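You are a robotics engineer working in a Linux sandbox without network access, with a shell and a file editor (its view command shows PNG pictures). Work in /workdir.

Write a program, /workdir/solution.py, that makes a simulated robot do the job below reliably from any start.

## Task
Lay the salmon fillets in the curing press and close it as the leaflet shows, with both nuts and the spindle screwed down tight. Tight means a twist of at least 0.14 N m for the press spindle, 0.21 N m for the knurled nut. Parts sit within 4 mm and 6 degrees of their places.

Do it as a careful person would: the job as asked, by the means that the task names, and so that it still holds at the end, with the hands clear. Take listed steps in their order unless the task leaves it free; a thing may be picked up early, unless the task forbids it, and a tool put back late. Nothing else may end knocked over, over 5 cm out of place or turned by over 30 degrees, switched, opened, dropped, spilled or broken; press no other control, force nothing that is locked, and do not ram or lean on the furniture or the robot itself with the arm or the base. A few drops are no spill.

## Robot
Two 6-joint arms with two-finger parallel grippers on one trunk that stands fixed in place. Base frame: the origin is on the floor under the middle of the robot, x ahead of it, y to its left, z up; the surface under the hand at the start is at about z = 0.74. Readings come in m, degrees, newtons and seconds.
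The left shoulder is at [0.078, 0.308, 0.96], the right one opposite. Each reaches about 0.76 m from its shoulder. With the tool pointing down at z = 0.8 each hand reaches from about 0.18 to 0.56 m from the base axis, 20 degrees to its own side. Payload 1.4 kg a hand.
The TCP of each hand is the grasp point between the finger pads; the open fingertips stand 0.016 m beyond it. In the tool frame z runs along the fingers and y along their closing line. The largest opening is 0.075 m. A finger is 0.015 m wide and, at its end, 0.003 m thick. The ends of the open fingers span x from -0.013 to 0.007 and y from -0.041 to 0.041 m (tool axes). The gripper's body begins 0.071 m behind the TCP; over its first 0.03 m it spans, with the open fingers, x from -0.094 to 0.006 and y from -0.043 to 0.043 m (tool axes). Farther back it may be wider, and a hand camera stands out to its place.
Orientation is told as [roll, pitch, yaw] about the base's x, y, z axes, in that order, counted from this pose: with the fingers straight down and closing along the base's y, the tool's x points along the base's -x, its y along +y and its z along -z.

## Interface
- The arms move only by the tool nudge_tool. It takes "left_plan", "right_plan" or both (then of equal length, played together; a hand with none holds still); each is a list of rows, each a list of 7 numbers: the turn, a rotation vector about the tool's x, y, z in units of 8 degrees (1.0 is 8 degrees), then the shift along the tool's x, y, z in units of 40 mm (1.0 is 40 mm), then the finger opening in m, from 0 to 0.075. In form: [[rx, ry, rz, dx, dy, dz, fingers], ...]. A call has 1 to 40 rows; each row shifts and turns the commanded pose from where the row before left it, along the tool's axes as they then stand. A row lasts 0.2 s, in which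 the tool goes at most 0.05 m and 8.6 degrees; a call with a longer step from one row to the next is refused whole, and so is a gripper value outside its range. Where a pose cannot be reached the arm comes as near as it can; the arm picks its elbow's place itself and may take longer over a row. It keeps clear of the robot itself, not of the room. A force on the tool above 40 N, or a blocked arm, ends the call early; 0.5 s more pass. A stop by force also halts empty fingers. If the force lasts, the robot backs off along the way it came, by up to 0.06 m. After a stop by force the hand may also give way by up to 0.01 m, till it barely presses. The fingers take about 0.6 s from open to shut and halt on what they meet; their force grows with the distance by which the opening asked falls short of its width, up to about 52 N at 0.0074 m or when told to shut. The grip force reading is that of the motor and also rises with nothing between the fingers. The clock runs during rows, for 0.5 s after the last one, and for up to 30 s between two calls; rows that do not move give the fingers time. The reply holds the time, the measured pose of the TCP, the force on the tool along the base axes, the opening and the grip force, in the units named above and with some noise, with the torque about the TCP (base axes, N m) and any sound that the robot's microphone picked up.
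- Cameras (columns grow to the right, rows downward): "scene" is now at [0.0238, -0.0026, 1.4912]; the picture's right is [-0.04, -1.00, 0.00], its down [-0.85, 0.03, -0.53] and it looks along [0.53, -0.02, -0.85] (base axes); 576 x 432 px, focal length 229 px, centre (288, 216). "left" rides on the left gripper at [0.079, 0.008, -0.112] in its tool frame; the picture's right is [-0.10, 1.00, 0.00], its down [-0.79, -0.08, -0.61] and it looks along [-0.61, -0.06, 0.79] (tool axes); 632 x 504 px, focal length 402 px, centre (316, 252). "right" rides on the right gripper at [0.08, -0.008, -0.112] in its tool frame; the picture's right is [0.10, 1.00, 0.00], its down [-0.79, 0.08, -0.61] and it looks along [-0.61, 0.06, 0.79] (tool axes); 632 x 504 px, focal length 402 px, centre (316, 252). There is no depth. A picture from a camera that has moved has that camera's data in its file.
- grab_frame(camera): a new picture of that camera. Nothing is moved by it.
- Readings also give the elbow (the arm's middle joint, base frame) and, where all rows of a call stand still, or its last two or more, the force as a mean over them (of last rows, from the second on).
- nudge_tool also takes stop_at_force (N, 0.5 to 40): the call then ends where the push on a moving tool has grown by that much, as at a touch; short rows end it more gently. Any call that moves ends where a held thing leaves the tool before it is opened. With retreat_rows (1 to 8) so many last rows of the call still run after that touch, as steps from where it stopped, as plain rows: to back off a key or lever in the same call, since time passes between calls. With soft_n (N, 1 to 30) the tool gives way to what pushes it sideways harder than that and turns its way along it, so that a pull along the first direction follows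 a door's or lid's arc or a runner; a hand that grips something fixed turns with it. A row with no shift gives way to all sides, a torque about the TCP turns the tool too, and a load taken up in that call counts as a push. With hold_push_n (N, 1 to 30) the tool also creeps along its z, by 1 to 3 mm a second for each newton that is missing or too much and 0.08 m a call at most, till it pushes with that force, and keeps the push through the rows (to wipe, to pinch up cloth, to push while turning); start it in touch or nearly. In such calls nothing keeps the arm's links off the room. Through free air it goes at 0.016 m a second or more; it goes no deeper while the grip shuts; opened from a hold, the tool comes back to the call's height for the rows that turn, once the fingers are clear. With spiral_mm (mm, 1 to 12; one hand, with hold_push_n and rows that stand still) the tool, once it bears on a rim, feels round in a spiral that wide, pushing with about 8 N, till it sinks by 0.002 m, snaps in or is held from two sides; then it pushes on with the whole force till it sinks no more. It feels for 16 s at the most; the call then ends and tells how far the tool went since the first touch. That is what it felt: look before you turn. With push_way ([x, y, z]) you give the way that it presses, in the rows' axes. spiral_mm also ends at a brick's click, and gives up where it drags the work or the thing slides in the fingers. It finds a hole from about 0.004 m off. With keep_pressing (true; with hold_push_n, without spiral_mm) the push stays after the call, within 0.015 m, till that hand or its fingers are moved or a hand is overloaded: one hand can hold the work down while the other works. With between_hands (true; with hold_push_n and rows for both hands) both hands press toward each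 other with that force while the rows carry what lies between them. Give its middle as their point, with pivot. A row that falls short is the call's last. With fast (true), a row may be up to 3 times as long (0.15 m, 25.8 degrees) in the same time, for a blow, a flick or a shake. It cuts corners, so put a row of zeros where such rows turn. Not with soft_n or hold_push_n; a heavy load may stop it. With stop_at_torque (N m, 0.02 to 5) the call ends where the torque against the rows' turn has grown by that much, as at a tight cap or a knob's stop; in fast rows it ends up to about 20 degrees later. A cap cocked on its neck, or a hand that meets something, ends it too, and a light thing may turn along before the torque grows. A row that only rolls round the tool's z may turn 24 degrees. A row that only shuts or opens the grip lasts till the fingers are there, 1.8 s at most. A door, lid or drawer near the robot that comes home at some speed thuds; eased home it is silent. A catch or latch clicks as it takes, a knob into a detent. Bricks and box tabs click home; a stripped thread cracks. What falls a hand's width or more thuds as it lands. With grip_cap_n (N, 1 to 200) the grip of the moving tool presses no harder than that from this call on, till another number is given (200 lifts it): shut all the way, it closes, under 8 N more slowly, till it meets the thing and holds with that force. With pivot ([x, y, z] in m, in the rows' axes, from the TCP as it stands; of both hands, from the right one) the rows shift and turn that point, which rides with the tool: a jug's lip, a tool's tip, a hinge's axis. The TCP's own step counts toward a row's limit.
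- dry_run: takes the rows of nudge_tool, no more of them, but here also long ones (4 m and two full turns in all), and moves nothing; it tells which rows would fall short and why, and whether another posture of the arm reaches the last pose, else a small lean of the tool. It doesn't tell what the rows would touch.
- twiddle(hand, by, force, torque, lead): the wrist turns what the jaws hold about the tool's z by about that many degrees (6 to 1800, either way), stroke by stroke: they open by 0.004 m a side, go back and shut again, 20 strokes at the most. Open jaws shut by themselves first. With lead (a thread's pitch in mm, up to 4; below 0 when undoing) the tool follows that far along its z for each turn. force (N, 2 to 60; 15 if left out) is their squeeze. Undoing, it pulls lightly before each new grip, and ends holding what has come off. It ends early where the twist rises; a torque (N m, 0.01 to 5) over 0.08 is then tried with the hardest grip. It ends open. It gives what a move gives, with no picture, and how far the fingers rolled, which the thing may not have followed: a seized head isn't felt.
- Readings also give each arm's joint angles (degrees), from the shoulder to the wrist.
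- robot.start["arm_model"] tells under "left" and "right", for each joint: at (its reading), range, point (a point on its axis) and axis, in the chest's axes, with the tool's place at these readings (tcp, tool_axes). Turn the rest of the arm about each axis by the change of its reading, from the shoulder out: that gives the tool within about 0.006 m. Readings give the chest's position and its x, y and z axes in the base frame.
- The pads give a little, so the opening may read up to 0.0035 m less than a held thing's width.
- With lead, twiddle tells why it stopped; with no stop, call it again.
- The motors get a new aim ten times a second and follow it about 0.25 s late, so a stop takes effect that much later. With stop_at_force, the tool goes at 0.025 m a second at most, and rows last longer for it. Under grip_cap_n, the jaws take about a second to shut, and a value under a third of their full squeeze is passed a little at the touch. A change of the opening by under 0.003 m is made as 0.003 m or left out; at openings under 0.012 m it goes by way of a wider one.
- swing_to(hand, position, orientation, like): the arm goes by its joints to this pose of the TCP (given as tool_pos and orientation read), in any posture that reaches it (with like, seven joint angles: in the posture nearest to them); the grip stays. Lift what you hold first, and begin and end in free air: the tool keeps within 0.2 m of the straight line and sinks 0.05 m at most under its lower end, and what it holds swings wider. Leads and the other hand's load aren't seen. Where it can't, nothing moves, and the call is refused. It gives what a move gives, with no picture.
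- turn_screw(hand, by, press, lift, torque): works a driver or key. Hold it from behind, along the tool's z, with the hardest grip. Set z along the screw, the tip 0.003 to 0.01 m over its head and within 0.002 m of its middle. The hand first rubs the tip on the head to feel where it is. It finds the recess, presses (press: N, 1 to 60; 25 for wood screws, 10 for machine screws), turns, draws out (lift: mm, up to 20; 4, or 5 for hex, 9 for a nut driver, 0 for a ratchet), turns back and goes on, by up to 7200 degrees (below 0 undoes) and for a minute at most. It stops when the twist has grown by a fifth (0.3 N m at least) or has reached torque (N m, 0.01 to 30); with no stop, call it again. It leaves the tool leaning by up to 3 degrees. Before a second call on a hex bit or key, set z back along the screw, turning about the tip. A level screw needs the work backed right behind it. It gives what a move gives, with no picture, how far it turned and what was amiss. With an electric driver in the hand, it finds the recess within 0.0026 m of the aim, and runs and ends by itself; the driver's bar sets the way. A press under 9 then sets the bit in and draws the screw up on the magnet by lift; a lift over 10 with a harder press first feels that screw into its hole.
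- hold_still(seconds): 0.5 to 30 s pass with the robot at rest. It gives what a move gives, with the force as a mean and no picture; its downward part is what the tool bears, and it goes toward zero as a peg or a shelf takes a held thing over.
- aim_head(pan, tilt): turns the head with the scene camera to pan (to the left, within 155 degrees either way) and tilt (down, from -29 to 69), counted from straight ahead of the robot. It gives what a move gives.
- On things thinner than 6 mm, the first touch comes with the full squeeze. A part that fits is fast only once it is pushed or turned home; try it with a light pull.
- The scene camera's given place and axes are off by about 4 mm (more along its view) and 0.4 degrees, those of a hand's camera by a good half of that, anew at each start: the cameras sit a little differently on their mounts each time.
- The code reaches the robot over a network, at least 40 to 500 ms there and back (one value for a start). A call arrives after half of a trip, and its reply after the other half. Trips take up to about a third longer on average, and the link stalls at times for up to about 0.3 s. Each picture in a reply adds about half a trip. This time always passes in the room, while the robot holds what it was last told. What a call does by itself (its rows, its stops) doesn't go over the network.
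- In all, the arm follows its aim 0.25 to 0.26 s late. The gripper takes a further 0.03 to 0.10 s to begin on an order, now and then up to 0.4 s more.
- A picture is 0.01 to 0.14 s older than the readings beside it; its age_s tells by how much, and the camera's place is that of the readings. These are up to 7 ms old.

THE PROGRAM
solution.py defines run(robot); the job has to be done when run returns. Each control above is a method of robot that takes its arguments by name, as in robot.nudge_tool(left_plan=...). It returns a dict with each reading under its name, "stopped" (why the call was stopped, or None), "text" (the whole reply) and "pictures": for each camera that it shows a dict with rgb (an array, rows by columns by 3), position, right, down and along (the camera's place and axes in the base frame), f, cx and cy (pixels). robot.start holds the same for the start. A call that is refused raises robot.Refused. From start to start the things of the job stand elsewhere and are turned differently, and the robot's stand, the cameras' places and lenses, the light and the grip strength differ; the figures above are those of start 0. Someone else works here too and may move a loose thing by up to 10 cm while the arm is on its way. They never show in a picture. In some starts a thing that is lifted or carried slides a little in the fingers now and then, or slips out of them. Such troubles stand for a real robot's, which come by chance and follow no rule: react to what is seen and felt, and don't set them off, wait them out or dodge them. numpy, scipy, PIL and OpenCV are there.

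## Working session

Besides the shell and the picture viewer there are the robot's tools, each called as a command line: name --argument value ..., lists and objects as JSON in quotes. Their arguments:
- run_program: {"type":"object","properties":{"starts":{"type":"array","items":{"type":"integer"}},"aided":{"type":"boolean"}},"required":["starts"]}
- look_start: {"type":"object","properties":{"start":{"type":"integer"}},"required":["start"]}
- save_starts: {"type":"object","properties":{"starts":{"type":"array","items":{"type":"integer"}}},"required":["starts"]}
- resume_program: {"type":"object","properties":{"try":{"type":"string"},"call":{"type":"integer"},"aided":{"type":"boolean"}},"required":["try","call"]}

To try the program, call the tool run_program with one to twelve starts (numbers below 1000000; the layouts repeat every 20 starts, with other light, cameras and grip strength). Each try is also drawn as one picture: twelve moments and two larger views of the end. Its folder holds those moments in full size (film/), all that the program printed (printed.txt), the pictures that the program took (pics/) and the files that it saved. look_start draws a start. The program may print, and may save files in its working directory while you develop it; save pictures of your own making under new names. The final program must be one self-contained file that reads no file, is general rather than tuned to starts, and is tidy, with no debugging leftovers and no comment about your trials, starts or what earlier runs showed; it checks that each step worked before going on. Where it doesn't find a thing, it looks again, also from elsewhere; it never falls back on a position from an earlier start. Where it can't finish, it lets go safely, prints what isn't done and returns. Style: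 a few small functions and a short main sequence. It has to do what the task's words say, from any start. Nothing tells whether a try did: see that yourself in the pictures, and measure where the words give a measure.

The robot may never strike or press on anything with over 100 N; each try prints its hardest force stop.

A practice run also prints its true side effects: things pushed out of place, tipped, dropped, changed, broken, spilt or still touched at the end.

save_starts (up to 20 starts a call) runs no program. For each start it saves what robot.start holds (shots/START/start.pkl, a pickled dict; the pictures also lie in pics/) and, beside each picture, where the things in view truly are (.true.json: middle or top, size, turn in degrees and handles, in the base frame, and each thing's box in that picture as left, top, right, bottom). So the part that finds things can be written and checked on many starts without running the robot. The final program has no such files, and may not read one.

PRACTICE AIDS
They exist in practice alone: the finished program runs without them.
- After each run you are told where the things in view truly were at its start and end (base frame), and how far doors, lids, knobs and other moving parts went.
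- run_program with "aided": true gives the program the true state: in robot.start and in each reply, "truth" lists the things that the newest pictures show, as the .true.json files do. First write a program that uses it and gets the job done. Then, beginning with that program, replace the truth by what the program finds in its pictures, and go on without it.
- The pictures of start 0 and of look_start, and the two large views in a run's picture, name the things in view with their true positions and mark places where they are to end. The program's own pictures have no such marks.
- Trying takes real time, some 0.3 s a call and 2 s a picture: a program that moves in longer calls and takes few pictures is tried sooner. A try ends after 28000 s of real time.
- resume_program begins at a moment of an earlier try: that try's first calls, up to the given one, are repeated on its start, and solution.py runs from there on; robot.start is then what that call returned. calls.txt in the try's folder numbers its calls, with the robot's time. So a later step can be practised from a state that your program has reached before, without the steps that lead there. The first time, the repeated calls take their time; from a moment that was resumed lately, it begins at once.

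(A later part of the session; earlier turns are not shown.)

View /workdir/pics/a.png

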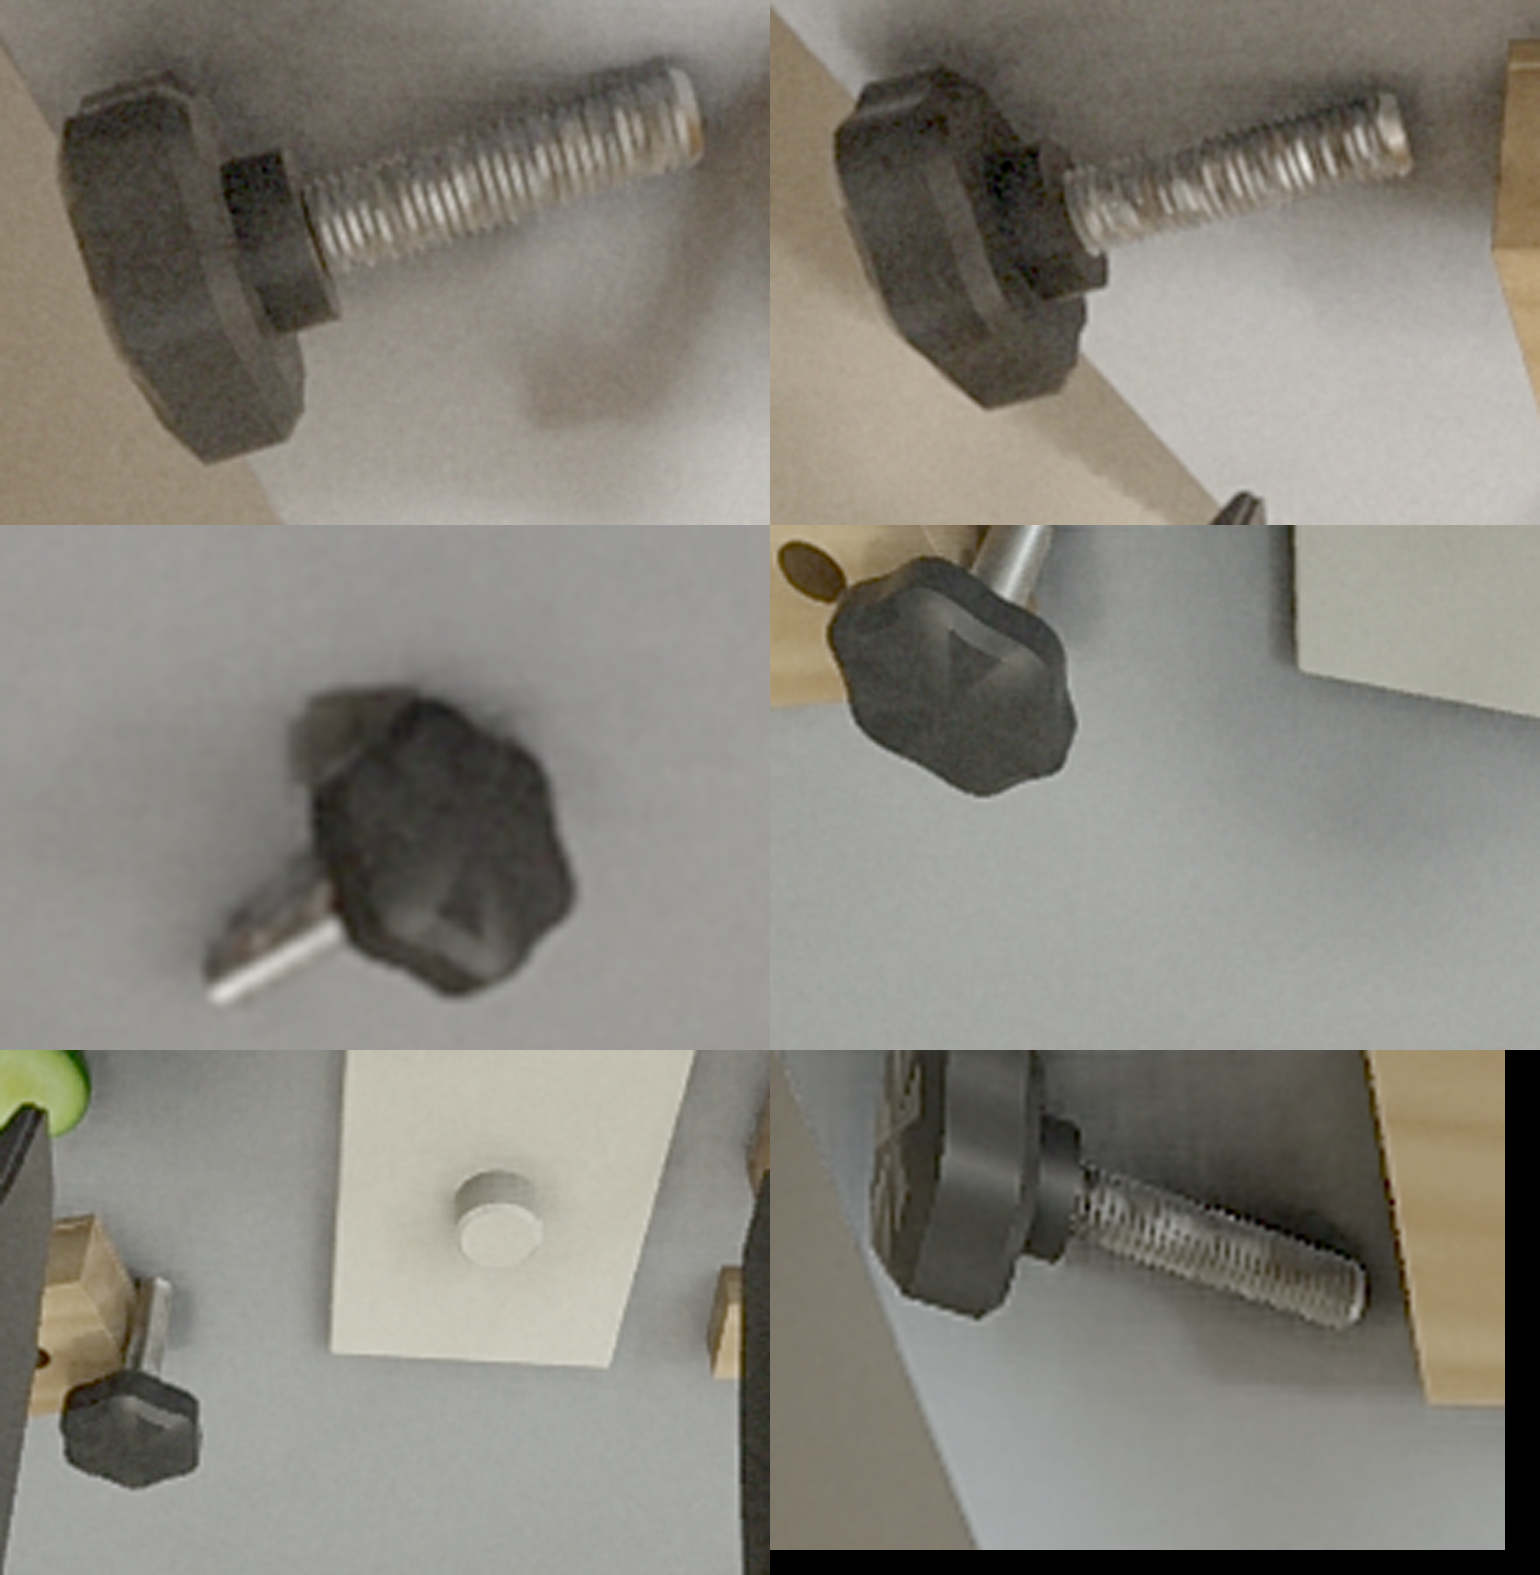

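```bash
cd /workdir && ls && wc -l src/*.py && cat src/a_geom.py
```

```text
base.py
calib.pkl
dims.py
finger.pkl
kin.py
lib.py
main0.py
mont.py
mount.pkl
pics
runs
shots
solution.py
src
start0
surv.pkl
t1.py
t10.py
t11.py
t2.py
t3.py
t4.py
t5.py
t6.py
t7.py
t8.py
t9.py
tr.py
vis.py
  222 src/a_geom.py
  197 src/b_see.py
  123 src/c_arm.py
  159 src/d_world.py
  701 total
"""Packs the curing press as its leaflet shows and screws it down.

Every part has a small solid model. Its outline is fitted in the pictures, and one Kalman filter keeps the
parts' poses together with the arms' own errors. Grips and paths are chosen by reach and clearance.
Poses are 4x4 matrices in the base frame, lengths are metres (mm in the tables) and angles degrees.
"""
import itertools

import cv2
import numpy as np
from numpy.linalg import inv, norm, solve
from scipy.spatial.transform import Rotation

TABLE = .74
UP = np.array([0, 0, 1.])
DOWNWARD = np.diag([-1., 1., -1., 1.])


class Trouble(Exception):
    """A step did not work."""


# ---------------------------------------------------------------- poses

def frame(R=np.eye(3), p=(0, 0, 0)):
    T = np.eye(4)
    T[:3, :3], T[:3, 3] = R, p
    return T


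def shift(x=0., y=0., z=0.):
    return frame(p=(x, y, z))


def spin(axis, degrees):
    T = np.eye(4)
    i, j = {'x': (1, 2), 'y': (2, 0), 'z': (0, 1)}[axis]
    T[i, i] = T[j, j] = np.cos(np.radians(degrees))
    T[j, i] = np.sin(np.radians(degrees))
    T[i, j] = -T[j, i]
    return T


def twist(x):
    """The pose for a shift x[:3] and a rotation vector x[3:] in radians."""
    return frame(cv2.Rodrigues(np.array(x[3:], float))[0], x[:3])


def untwist(T):
    return np.r_[T[:3, 3], Rotation.from_matrix(T[:3, :3]).as_rotvec()]


def adjoint(T):
    R = T[:3, :3]
    return np.block([[R, np.cross(T[:3, 3], R.T).T], [0 * R, R]])


def apply(T, points):
    return np.asarray(points) @ T[:3, :3].T + T[:3, 3]


def heading(v):
    return np.degrees(np.arctan2(v[1], v[0]))


def wrap(degrees, period=360):
    return (degrees + period / 2) % period - period / 2


def lean(T):
    return np.degrees(np.arccos(np.clip(T[2, 2], -1, 1)))


def level(T, z):
    """T set flat at the height z."""
    return shift(T[0, 3], T[1, 3], z) @ spin('z', heading(T[:3, 0]))


def between(A, B, steps):
    """Even steps from A, left out, to B."""
    x = untwist(inv(A) @ B)
    return [A @ twist(x * i / steps) for i in range(1, steps + 1)]


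def hand_pose(p, azimuth, tilt, roll=0.):
    """The tool at p, leaning from straight down by tilt toward the azimuth, and rolled about itself."""
    return shift(*p) @ spin('z', azimuth) @ spin('y', -tilt) @ spin('z', roll) @ DOWNWARD


def spread(mm, degrees):
    """Standard deviations of a pose."""
    return np.r_[np.ones(3) * mm / 1000, np.radians(np.ones(3) * degrees)]


# ---------------------------------------------------------------- models of the parts

def slab(a, b, z0, z1, marks, r=0., x=0., y=0.):
    """An a by b prism with corners rounded by r. Its marks: s solid, t top rim, b bottom rim, v sides,
    h rim of a hole, o outline only, with all edges rounded by r."""
    return np.array([x, y, a / 2, b / 2, r, z0, z1]) / 1000, marks


def drum(d, z0, z1, marks, x=0., y=0.):
    return slab(d, d, z0, z1, marks, d / 2, x, y)


def contour(x, y, a, b, r):
    arc = np.linspace(0, np.pi / 2, 8 if r else 1)
    corners = np.array([[1, 1], [-1, 1], [-1, -1], [1, -1]]) * [a - r, b - r] + [x, y]
    points = np.vstack([c + r * np.c_[np.cos(arc + k * np.pi / 2), np.sin(arc + k * np.pi / 2)]
                        for k, c in enumerate(corners)])
    return points[norm(points - np.roll(points, 1, 0), axis=1) > 1e-6]


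def edges_of(size, marks):
    """Rows of point, direction, the two faces' normals, whether it shows only as an outline, and its radius."""
    x, y, a, b, r, z0, z1 = size
    radius = r if 'o' in marks else 0.
    ring = contour(x, y, a - radius, b - radius, r - radius)
    z0, z1 = z0 + radius, z1 - radius
    sides = np.roll(ring, -1, 0) - ring
    normals = np.c_[sides[:, 1], -sides[:, 0], 0 * sides[:, 0]] / norm(sides, axis=1)[:, None]
    lines = []
    for p, side, n, before in zip(ring, sides, normals, np.roll(normals, 1, 0)):
        if 't' in marks or 'h' in marks:
            lines.append((np.r_[p, z1], np.r_[side, 0], UP, UP if 'h' in marks else n, radius > 0))
        if 'b' in marks:
            lines.append((np.r_[p, z0], np.r_[side, 0], -UP, n, radius > 0))
        if 'v' in marks:
            lines.append((np.r_[p, z0], UP * (z1 - z0), before, n, r > 0))
    return [np.r_[p + d * (i + .5) / count, d / norm(d), n1, n2, smooth, radius]
            for p, d, n1, n2, smooth in lines for count in [max(1, round(norm(d) / .002))] for i in range(count)]


def faces_of(size):
    """The planes that bound a solid, with a sphere round it."""
    x, y, a, b, r, z0, z1 = size
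    angles = np.arange(0, 2 * np.pi, np.pi / (10 if r else 2))
    n = np.c_[np.cos(angles), np.sin(angles), 0 * angles]
    offsets = n[:, :2] @ [x, y] + abs(n[:, :2]) @ [a - r, b - r] + r
    return (np.vstack([n, UP, -UP]), np.r_[offsets, z1, -z0],
            np.array([x, y, (z0 + z1) / 2]), norm([a, b, (z1 - z0) / 2]))


def skin_of(size, step):
    """Points on a solid's top, bottom and sides."""
    x, y, a, b, r, z0, z1 = size
    axes = [np.linspace(lo, hi, 2 + int((hi - lo) / step)) for lo, hi in ((-a, a), (-b, b), (z0, z1))]
    points = np.array(list(itertools.product(*axes)))
    points = points[(abs(points[:, 0]) == a) | (abs(points[:, 1]) == b) | np.isin(points[:, 2], (z0, z1))]
    core = np.clip(points[:, :2], [r - a, r - b], [a - r, b - r])
    out = points[:, :2] - core
    points[:, :2] = core + out * np.minimum(1, r / (norm(out, axis=1, keepdims=True) + 1e-9)) + [x, y]
    return points


class Kind:
    """A sort of part: its colour, its model and how rough that is (mm), the turn after which it looks the
    same (0 if round), and the ways in which it can lie on the table."""

    def __init__(self, name, colour, pieces, period=180, rough=.15, rests=(np.eye(4),)):
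        self.name, self.colour, self.period, self.rough, self.rests = name, colour, period, rough, rests
        self.body, self.pieces = pieces[0][0], pieces
        self.height = max(size[6] for size, _ in pieces)
        self.edges = np.array([row for piece in pieces for row in edges_of(*piece)])
        self.solids = np.array([size for size, marks in pieces if 's' in marks])
        self.faces = [faces_of(size) for size in self.solids]
        self.radius = max(norm(centre) + r for _, _, centre, r in self.faces)
        self.skin = np.vstack([skin_of(size, max(.01, self.radius / 15)) for size in self.solids])

    def distance(self, points):
        """Signed distance of points in the part's frame from the part."""
        x, y, a, b, r, z0, z1 = self.solids.T[:, :, None]
        dx, dy = abs(points[:, 0] - x) - a + r, abs(points[:, 1] - y) - b + r
        flat = np.hypot(np.maximum(dx, 0), np.maximum(dy, 0)) + np.minimum(np.maximum(dx, dy), 0) - r
        dz = np.maximum(points[:, 2] - z1, z0 - points[:, 2])
        return (np.hypot(np.maximum(flat, 0), np.maximum(dz, 0)) + np.minimum(np.maximum(flat, dz), 0)).min(0)

    def hides(self, eye, points):
        """Which points the part hides from the eye, all in the part's frame."""
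        hidden = np.zeros(len(points), bool)
        length = norm(points - eye, axis=1)
        rays = (points - eye) / length[:, None]
        for normals, offsets, centre, radius in self.faces:
            k = np.flatnonzero(norm(centre - eye) ** 2 - (rays @ (centre - eye)) ** 2 < radius ** 2)
            slope = rays[k] @ normals.T + 1e-12
            t = (offsets - .0003 - normals @ eye) / slope
            enter, leave = np.where(slope < 0, t, 0).max(1), np.where(slope > 0, t, 9).min(1)
            hidden[k] |= enter < np.minimum(leave, length[k] - .0005)
        return hidden


ENDS = (-1, 1)
STUD_X = 118
BASE = Kind('press base', 'wood', [
    slab(280, 150, 4.5, 22.5, 'stbv'),
    *(drum(17.6, 22.5, 128.3, 'stbv', s * STUD_X) for s in ENDS),
    *(drum(7.7, 128.3, 161, 'sv', s * STUD_X) for s in ENDS),
    *(drum(7, 22.5, 29.5, 'sbv', s * x, y) for s in ENDS for x, y in ((97.6, 0), (60, 64.6), (60, -64.6)))])
DISH = Kind('curing dish', 'blue', [
    slab(184, 118, 0, 36, 'tv', 11), slab(179, 113, 0, 36, 'h', 8.5), slab(184, 118, 0, 2.5, 's', 11),
    *(slab(174, 2.5, 0, 36, 's', y=s * 57.75) for s in ENDS),
    *(slab(2.5, 108, 0, 36, 's', x=s * 90.75) for s in ENDS)])
RACK = Kind('drain rack', 'white', [
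    slab(172, 106, 0, 8.3, 'st'), *(slab(5, 79, 0, 8.3, 'h', x=16 * i) for i in range(-4, 5)),
    *(slab(3, 32, 8.3, 58, 'stv', x=s * 84.2) for s in ENDS)])
SACHET = Kind('juniper sachet', 'linen', [slab(70, 22, 0, 18, 'stbvo', 7)], rough=.6)
FILLET = Kind('salmon fillet', 'salmon', [slab(94, 47, 0, 26, 'stbvo', 4)], rough=.8)
LEMON = Kind('lemon slice', 'yellow', [drum(41.5, 0, 10, 'stbv')], 0, .3)
CUCUMBER = Kind('cucumber slice', 'green', [drum(41.5, 0, 10, 'stbv')], 0, .3)
PLATE = Kind('press plate', 'white', [slab(156, 104, 0, 7, 'stbv'), drum(27.5, 7, 26, 'stbv')])
CAP = Kind('thrust cap', 'steel', [drum(37, 0, 16, 'stbv')], 0)
BEAM = Kind('press beam', 'wood', [
    slab(272, 38, 0, 20, 'stbv'), drum(12, 0, 20, 'h'), *(drum(8.5, 0, 20, 'h', s * STUD_X) for s in ENDS)])
COLLAR = Kind('collar', 'red', [drum(28, 0, 9, 'stbv'), drum(8.3, 0, 9, 'h')], 0)
NUT = Kind('knurled nut', 'brass', [drum(30, 0, 16, 'stbv'), drum(8, 0, 16, 'h')], 0)
LYING = shift(-.06, 0, .0058) @ spin('y', 74)
SPINDLE = Kind('press spindle', 'black', [
    drum(47, 62, 75, 'stbv'), drum(20, 52, 62, 'sbv'), drum(12, 0, 52, 'sbv')], 0, .4, (LYING, np.eye(4)))
BLOCK = Kind('spindle block', 'wood', [slab(60, 60, 0, 34, 'stbv'), drum(13, 0, 34, 'h')], 90)
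BOARD = Kind('cutting board', 'blue', [slab(260, 130, 0, 8, 'st', 3)], rough=2)
LEAFLET = Kind('leaflet', 'white', [slab(297, 420, -4, 0, 'st', x=148.5)], 360, 6, (spin('y', -60),))
```

```bash
cd /workdir && cat src/b_see.py src/c_arm.py
```

```text
# ---------------------------------------------------------------- what is believed, and how surely

class Belief:
    """The joint covariance of everything that is estimated. Each node corrects itself by a slice of the state."""

    def __init__(self):
        self.nodes, self.cov = [], np.zeros((0, 0))

    def add(self, node, sigma):
        node.at = np.arange(len(sigma)) + len(self.cov)
        self.cov = np.pad(self.cov, (0, len(sigma)))
        self.nodes.append(node)
        self.loosen(node.at, sigma)

    def loosen(self, at, sigma, keep=0.):
        """Keeps only a share of what is known about these states."""
        self.cov[at] *= keep
        self.cov[:, at] *= keep
        self.cov[at, at] += (1 - keep ** 2) * np.square(sigma)

    def fuse(self, H, info, evidence):
        gain = self.cov @ H.T @ inv(np.eye(6) + info @ H @ self.cov @ H.T)
        step = gain @ evidence
        for node in self.nodes:
            node.correct(step[node.at])
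        self.cov -= gain @ info @ H @ self.cov
        self.cov = (self.cov + self.cov.T) / 2


class Thing:
    """A part. While an arm holds it, its place counts from that arm's tool."""

    def __init__(self, kind, place):
        self.kind, self.place, self.holder = kind, place, None

    @property
    def pose(self):
        return self.holder.tool @ self.place if self.holder else self.place

    def correct(self, step):
        self.place = self.place @ twist(step)


class Head:
    """The scene camera."""
    SIGMA = spread((4, 4, 7), .4)

    def __init__(self):
        self.name, self.error, self.told, self.white = 'scene', np.zeros(6), np.eye(4), None

    @property
    def camera(self):
        return self.told @ twist(self.error)

    def take_place(self, told):
        self.told = told

    def sensitivity(self):
        return adjoint(self.camera)

    def correct(self, step):
        self.error += step


# ---------------------------------------------------------------- pictures

class View:
    """A picture, with the arm or head that took it."""

    def __init__(self, picture, owner):
        self.rgb, self.owner, self.tints = picture['rgb'], owner, None
        self.f, self.centre = picture['f'], np.array([picture['cx'], picture['cy']]) - .5
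        U, _, V = np.linalg.svd(np.c_[picture['right'], picture['down'], picture['along']])
        owner.take_place(frame(U @ V, picture['position']))
        smooth = cv2.GaussianBlur(self.rgb.astype(np.float32) + 25, (0, 0), .8)
        grey = smooth.mean(2, keepdims=True)
        self.image = grey + 2 * (smooth - grey)
        gx, gy = (cv2.Sobel(self.image, cv2.CV_32F, *o, scale=.125) / grey for o in ((1, 0), (0, 1)))
        xx, xy, yy = (gx * gx).mean(2), (gx * gy).mean(2), (gy * gy).mean(2)
        size = np.sqrt(xx + yy) + 1e-6
        self.grain = np.dstack([xx - yy, 2 * xy]) / (size * (size + .03))[..., None]
        self.free = np.pad(np.ones(np.array(grey.shape[:2]) - 6, np.uint8), 3)

    def pixels(self, points):
        """Where points in the camera's frame show."""
        return points[..., :2] / np.maximum(points[..., 2:], .01) * self.f + self.centre

    def sample(self, image, pixels):
        x, y = (np.clip(np.round(pixels[..., i]).astype(int), 0, image.shape[1 - i] - 1) for i in (0, 1))
        return image[y, x]

    def cover(self, points):
        """Masks a convex body, given in the camera's frame."""
        hull = cv2.convexHull(np.round(self.pixels(points)).astype(np.int32))
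        cv2.fillConvexPoly(self.free, hull, 0)
        cv2.polylines(self.free, [hull], True, 0, 6)

    def blank(self, image, things):
        """The image with the hand and these things wiped out."""
        image = image * self.free
        for thing in things:
            local = apply(inv(self.owner.camera) @ thing.pose, skin_of(thing.kind.body, .02))
            if (local[:, 2] > .03).any():
                cv2.fillConvexPoly(image, cv2.convexHull(self.pixels(local[local[:, 2] > .03]).round().astype(np.int32)), 0)
        return image

    def visible(self, points, things):
        """Which points of the room are in plain view."""
        camera = self.owner.camera
        local = apply(inv(camera), points)
        k = np.flatnonzero((local[:, 2] > .03) & (self.sample(self.free, self.pixels(local)) > 0))
        for thing in things:
            if len(k):
                back = inv(thing.pose)
                k = k[~thing.kind.hides(apply(back, camera[:3, 3]), apply(back, points[k]))]
        return k

    def outline(self, thing, things):
        """The thing's edge points in view and their directions, in its own frame."""
        pose, rows = thing.pose, thing.kind.edges
        C = inv(self.owner.camera) @ pose
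        points, along, n1, n2 = (rows[:, i:i + 3] for i in (0, 3, 6, 9))
        rays = inv(C)[:3, 3] - points
        first, second = (rays * n1).sum(1) > 0, (rays * n2).sum(1) > 0
        out = np.cross(along, rays)
        out *= (np.sign((out * (n1 + n2)).sum(1)) * rows[:, 13] / (norm(out, axis=1) + 1e-9))[:, None]
        k = np.flatnonzero(np.where(rows[:, 12] > 0, first != second, first | second))
        cells = np.round(self.pixels(apply(C, points[k])) / 2.5).astype(int) @ [1, 9999]
        k = k[np.unique(cells, return_index=True)[1]]
        solid = [t for t in things if t is not thing] + [thing] * (not rows[0, 13])
        k = k[self.visible(apply(pose, (points + out)[k]), solid)]
        return (points + out)[k], along[k]

    def project(self, points, along, C):
        """Pixels, normals, and how the edges move along their normals as the thing shifts and turns."""
        local = apply(C, points)
        pixels = self.pixels(local)
        tangent = self.pixels(local + 1e-4 * along @ C[:3, :3].T) - pixels
        n = tangent[:, ::-1] * [1, -1] / (norm(tangent, axis=1, keepdims=True) + 1e-9)
        g = self.f / local[:, 2:] * np.c_[n, -(n * local[:, :2]).sum(1) / local[:, 2]] @ C[:3, :3]
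        return pixels, n, np.c_[g, np.cross(points, g)]

    def edges(self, pixels, n, reach):
        """The offset along n to the likeliest edge, and its contrast."""
        d = np.arange(-reach - 1, reach + 1.01, .5)
        line = pixels[:, None] + n[:, None] * d[:, None]
        profile = sum(cv2.remap(self.image, (line + o * n[:, None, ::-1] * [1, -1]).astype(np.float32), None,
                                cv2.INTER_LINEAR, borderMode=cv2.BORDER_REPLICATE) for o in (-1, 0, 1))
        slope = np.sqrt(((profile[:, 2:] - profile[:, :-2]) ** 2).mean(2))
        peak = (slope[:, 1:-1] >= slope[:, 2:]) & (slope[:, 1:-1] > slope[:, :-2])
        contrast = peak * slope[:, 1:-1] / profile[:, 2:-2].mean(2)
        i, j = np.arange(len(n)), (np.sqrt(contrast) * np.exp(-(d[2:-2] / reach) ** 2)).argmax(1)
        a, b, c = slope[i, j], slope[i, j + 1], slope[i, j + 2]
        offset = d[j + 2] + .25 * (a - c) / np.minimum(a - 2 * b + c, -1e-9) * peak[i, j]
        return offset, contrast[i, j] * self.sample(self.free, pixels)

    def slide(self, points, along, C, cov, reach):
        """Tries likely poses and shifts in the picture; gives the pixels where the outline lies best on edges."""
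        grain = cv2.GaussianBlur(self.grain * self.free[..., None], (0, 0), .8 + reach / 40)
        grain = np.pad(grain, ((reach, reach), (reach, reach), (0, 0)))
        middle = self.pixels(apply(C, points)).mean(0)
        far = np.hypot(*np.ogrid[-reach:reach + 1, -reach:reach + 1]) / reach
        draws = np.random.default_rng(0).multivariate_normal(np.zeros(6), cov, min(reach, 40), check_valid='ignore')
        best = (-np.inf, None)
        for error in [np.zeros(6), *draws]:
            pixels, n, _ = self.project(points, along, C @ twist(error))
            pixels += middle - pixels.mean(0)
            k = np.flatnonzero(self.sample(self.free, pixels))[::1 + len(n) // 150]
            score = np.zeros(far.shape)
            for (x, y), (a, b) in zip(np.round(pixels[k]).astype(int), n[k]):
                score += grain[y:y + 2 * reach + 1, x:x + 2 * reach + 1] @ np.float32([a * a - b * b, 2 * a * b])
            score = score / (len(k) + 1) - .06 * far ** 2
            if score.max() > best[0]:
                best = score.max(), pixels + np.unravel_index(score.argmax(), score.shape)[::-1] - reach
        return best[1]

    def fit(self, points, along, C, cov):
        """Fits an outline whose pose C is off by cov. Gives the error of C, the fit's information matrix and
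        evidence vector, and the share of the outline that lies on edges."""
        prior, error = inv(cov), np.zeros(6)
        J = self.project(points, along, C)[2]
        doubt = np.sqrt(((J @ cov) * J).sum(1).max())
        if doubt > 1.2:
            goal = self.slide(points, along, C, cov, int(min(3 * doubt + 2, 90)))
            for _ in range(3):
                pixels, n, J = self.project(points, along, C @ twist(error))
                error += solve(J.T @ J + prior, J.T @ ((goal - pixels) * n).sum(1) - prior @ error)
        for reach in (8, 8, 6, 5, 4, 3, 3, 2, 2)[0 if doubt > 12 else 3 if doubt > 3 else 5:]:
            pixels, n, J = self.project(points, along, C @ twist(error))
            offset, contrast = self.edges(pixels, n, reach)
            weight = np.minimum(contrast / .06, 1) ** 2 / (1 + (offset / (.4 * reach)) ** 2) ** 2
            info = J.T @ (J * weight[:, None])
            evidence = J.T @ (weight * offset) + info @ error
            error = solve(info + prior, evidence)
        return error, info, evidence, np.mean(np.minimum(contrast / .03, 1) ** 2 * (abs(offset) < 1.2))


# ---------------------------------------------------------------- the arms

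JOINT_RANGE = np.array([[-148, -88, 2, -88, 2, -118.], [173, 118, 175, 88, 178, 118.]])
MOUNTS = {'left': twist([.08, .0089, -.1116, -.4961, -.5473, 1.6017]),
          'right': twist([.0798, -.0078, -.1115, -.5331, -.4835, 1.4154])}
OPEN = .075
FINGER_Z = np.array([16, 12, 6, 0, -8, -20, -32, -44, -56, -71.])
FINGER_THICK = np.array([2.75, 3.5, 4.5, 5.6, 6.9, 11.2, 16.3, 21.2, 25.8, 30])
FINGER_BACK = np.array([-3, -7.6, -13.4, -18.5, -25.5, -36.3, -47.5, -58, -72, -92])


def finger(width, side):
    """The four corners of each section of a finger, in the tool's frame."""
    inner = .15 + np.maximum(0, -FINGER_Z) * .065
    corners = ((6.8, FINGER_THICK), (6.8, inner), (FINGER_BACK, inner), (FINGER_BACK, .7 * inner + .3 * FINGER_THICK))
    return np.stack([np.c_[x + 0 * y, side * (y + 500 * width), FINGER_Z] for x, y in corners], 1) / 1000


class Chain:
    """An arm's kinematics, with the errors between what its motors read and where its hand is:
    joint offsets, sag under its weight, a shift and turn of the whole arm, and a rest that fades as it moves."""
    REST = spread(.7, .17)
    SIGMA = np.r_[np.radians([.7, .7, .7, 3, 3, 3]), np.radians([.1, .15, .7, 1]), spread(9, .6), REST]

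    def __init__(self, name):
        self.name, self.side, self.white = name, 1 if name == 'left' else -1, None
        self.error, self.mount = np.zeros(len(self.SIGMA)), MOUNTS[name]
        self.shoulder = np.array([.06, .3 * self.side, .96])
        self.q = np.zeros(6)

    def links(self, q):
        s = self.side
        steps = (shift(*self.shoulder) @ spin('z', -s * q[0]), shift(.02) @ spin('y', q[1]),
                 shift(z=.264) @ spin('y', q[2] - 90), shift(.245, 0, .06) @ spin('y', q[3] - 90),
                 shift(z=-.074) @ spin('x', s * (q[4] - 90)), spin('z', s * q[5]), shift(-.044, 0, -.1663) @ DOWNWARD)
        return np.array(list(itertools.accumulate(steps, np.matmul)))

    def axes(self, links):
        """Each joint's motion as a twist about the origin, in columns."""
        a = links[range(6), :3, [2, 1, 1, 1, 0, 2]] * np.array([-1, 1, 1, 1, 1, 1])[:, None]
        a[[0, 4, 5]] *= self.side
        return np.c_[np.cross(links[:6, :3, 3], a), a].T

    def solve(self, T):
        """The joint angles that read as T, and the reach to spare."""
        wrist = apply(T, [-.044, 0, -.1663]) - self.shoulder
        azimuth = heading(wrist)
        M = spin('z', -azimuth) @ T @ DOWNWARD
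        pitch, yaw, roll = np.arctan2(M[0, 2], M[2, 2]), -np.arcsin(M[1, 2]), np.arctan2(M[1, 0], M[1, 1])
        out, up = norm(wrist[:2]) - .02 + .074 * np.sin(pitch), wrist[2] + .074 * np.cos(pitch)
        upper, fore, span = .264, np.hypot(.245, .06), np.hypot(out, up)
        bend = np.arccos(np.clip((span ** 2 - upper ** 2 - fore ** 2) / (2 * upper * fore), -1, 1))
        q1 = np.arctan2(out, up) - np.arctan2(fore * np.sin(bend), upper + fore * np.cos(bend))
        q2 = bend + np.arctan2(.06, .245)
        q = np.degrees([0, q1, q2, pitch + np.pi - q1 - q2, np.pi / 2 + self.side * yaw, self.side * roll])
        q[0] = -self.side * azimuth
        return q, upper + fore - span

    def weight(self, q):
        """The torque of the arm's weight on the shoulder, elbow and first two wrist joints."""
        links = self.links(q)
        p = links[:, :3, 3]
        centres = np.array([(p[1] + p[2]) / 2, (p[2] + p[3]) / 2, (p[3] + p[4]) / 2, p[4] * .55 + p[6] * .45])
        forces = np.outer([1.3, 1, .45, 1.1], -9.8 * UP)
        loads = np.cumsum(np.c_[forces, np.cross(centres, forces)][::-1], 0)[::-1]
        return (self.axes(links)[:, 1:5].T * loads).sum(1)

    def slack(self, q):
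        return np.degrees(self.error[:6] + np.r_[0, self.error[6:10] * self.weight(q), 0])

    def stance(self):
        return shift(*self.shoulder) @ twist(self.error[10:16]) @ shift(*-self.shoulder)

    def true_pose(self, q):
        return self.stance() @ self.links(q + self.slack(q))[6] @ twist(self.error[16:])

    def joints(self, T):
        """The readings at which the tool truly is at T, or None if it cannot get there."""
        q, spare = self.solve(inv(self.stance()) @ T @ twist(-self.error[16:]))
        if spare < .002:
            return None
        q = q - self.slack(q - np.degrees(self.error[:6]))
        return q if q[2] > 22 and (q > JOINT_RANGE[0] + 2).all() and (q < JOINT_RANGE[1] - 2).all() else None

    @property
    def tool(self):
        return self.true_pose(self.q)

    @property
    def camera(self):
        return self.tool @ self.mount

    def take_place(self, told):
        self.q = self.solve(told @ inv(MOUNTS[self.name]))[0]

    def sensitivity(self):
        axes = self.axes(self.links(self.q + self.slack(self.q)))
        return np.c_[axes, axes[:, 1:5] * self.weight(self.q), adjoint(shift(*self.shoulder)), adjoint(self.tool)]

    def correct(self, step):
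        self.error += step

    def mask_hand(self, view, width):
        back = inv(self.mount)
        for side in ENDS:
            sections = apply(back, finger(width, side))
            for pair in zip(sections, sections[1:]):
                view.cover(np.vstack(pair))
        view.cover(apply(back, [(.006, y, z) for y in (-.1, .1) for z in (-.0625, -.13)]))

    def find_mount(self, view):
        """Where the camera truly sits, from the open fingers in its picture."""
        lines = [line for side in ENDS for f in [finger(OPEN, side)] for line in (f[:-1, 0], f[1:-2, 2], f[0, :2])]
        points = np.array([a + (b - a) * t for line in lines for a, b in zip(line, line[1:]) for t in np.arange(.06, 1, .125)])
        along = np.repeat([(b - a) / norm(b - a) for line in lines for a, b in zip(line, line[1:])], 8, 0)
        C = inv(MOUNTS[self.name])
        k = view.pixels(apply(C, points))[:, 1] < 365
        A = adjoint(MOUNTS[self.name])
        error, _, _, match = view.fit(points[k], along[k], C, A @ np.diag(spread(2.2, .1) ** 2) @ A.T)
        self.mount = inv(C @ twist(error))
        return match
```

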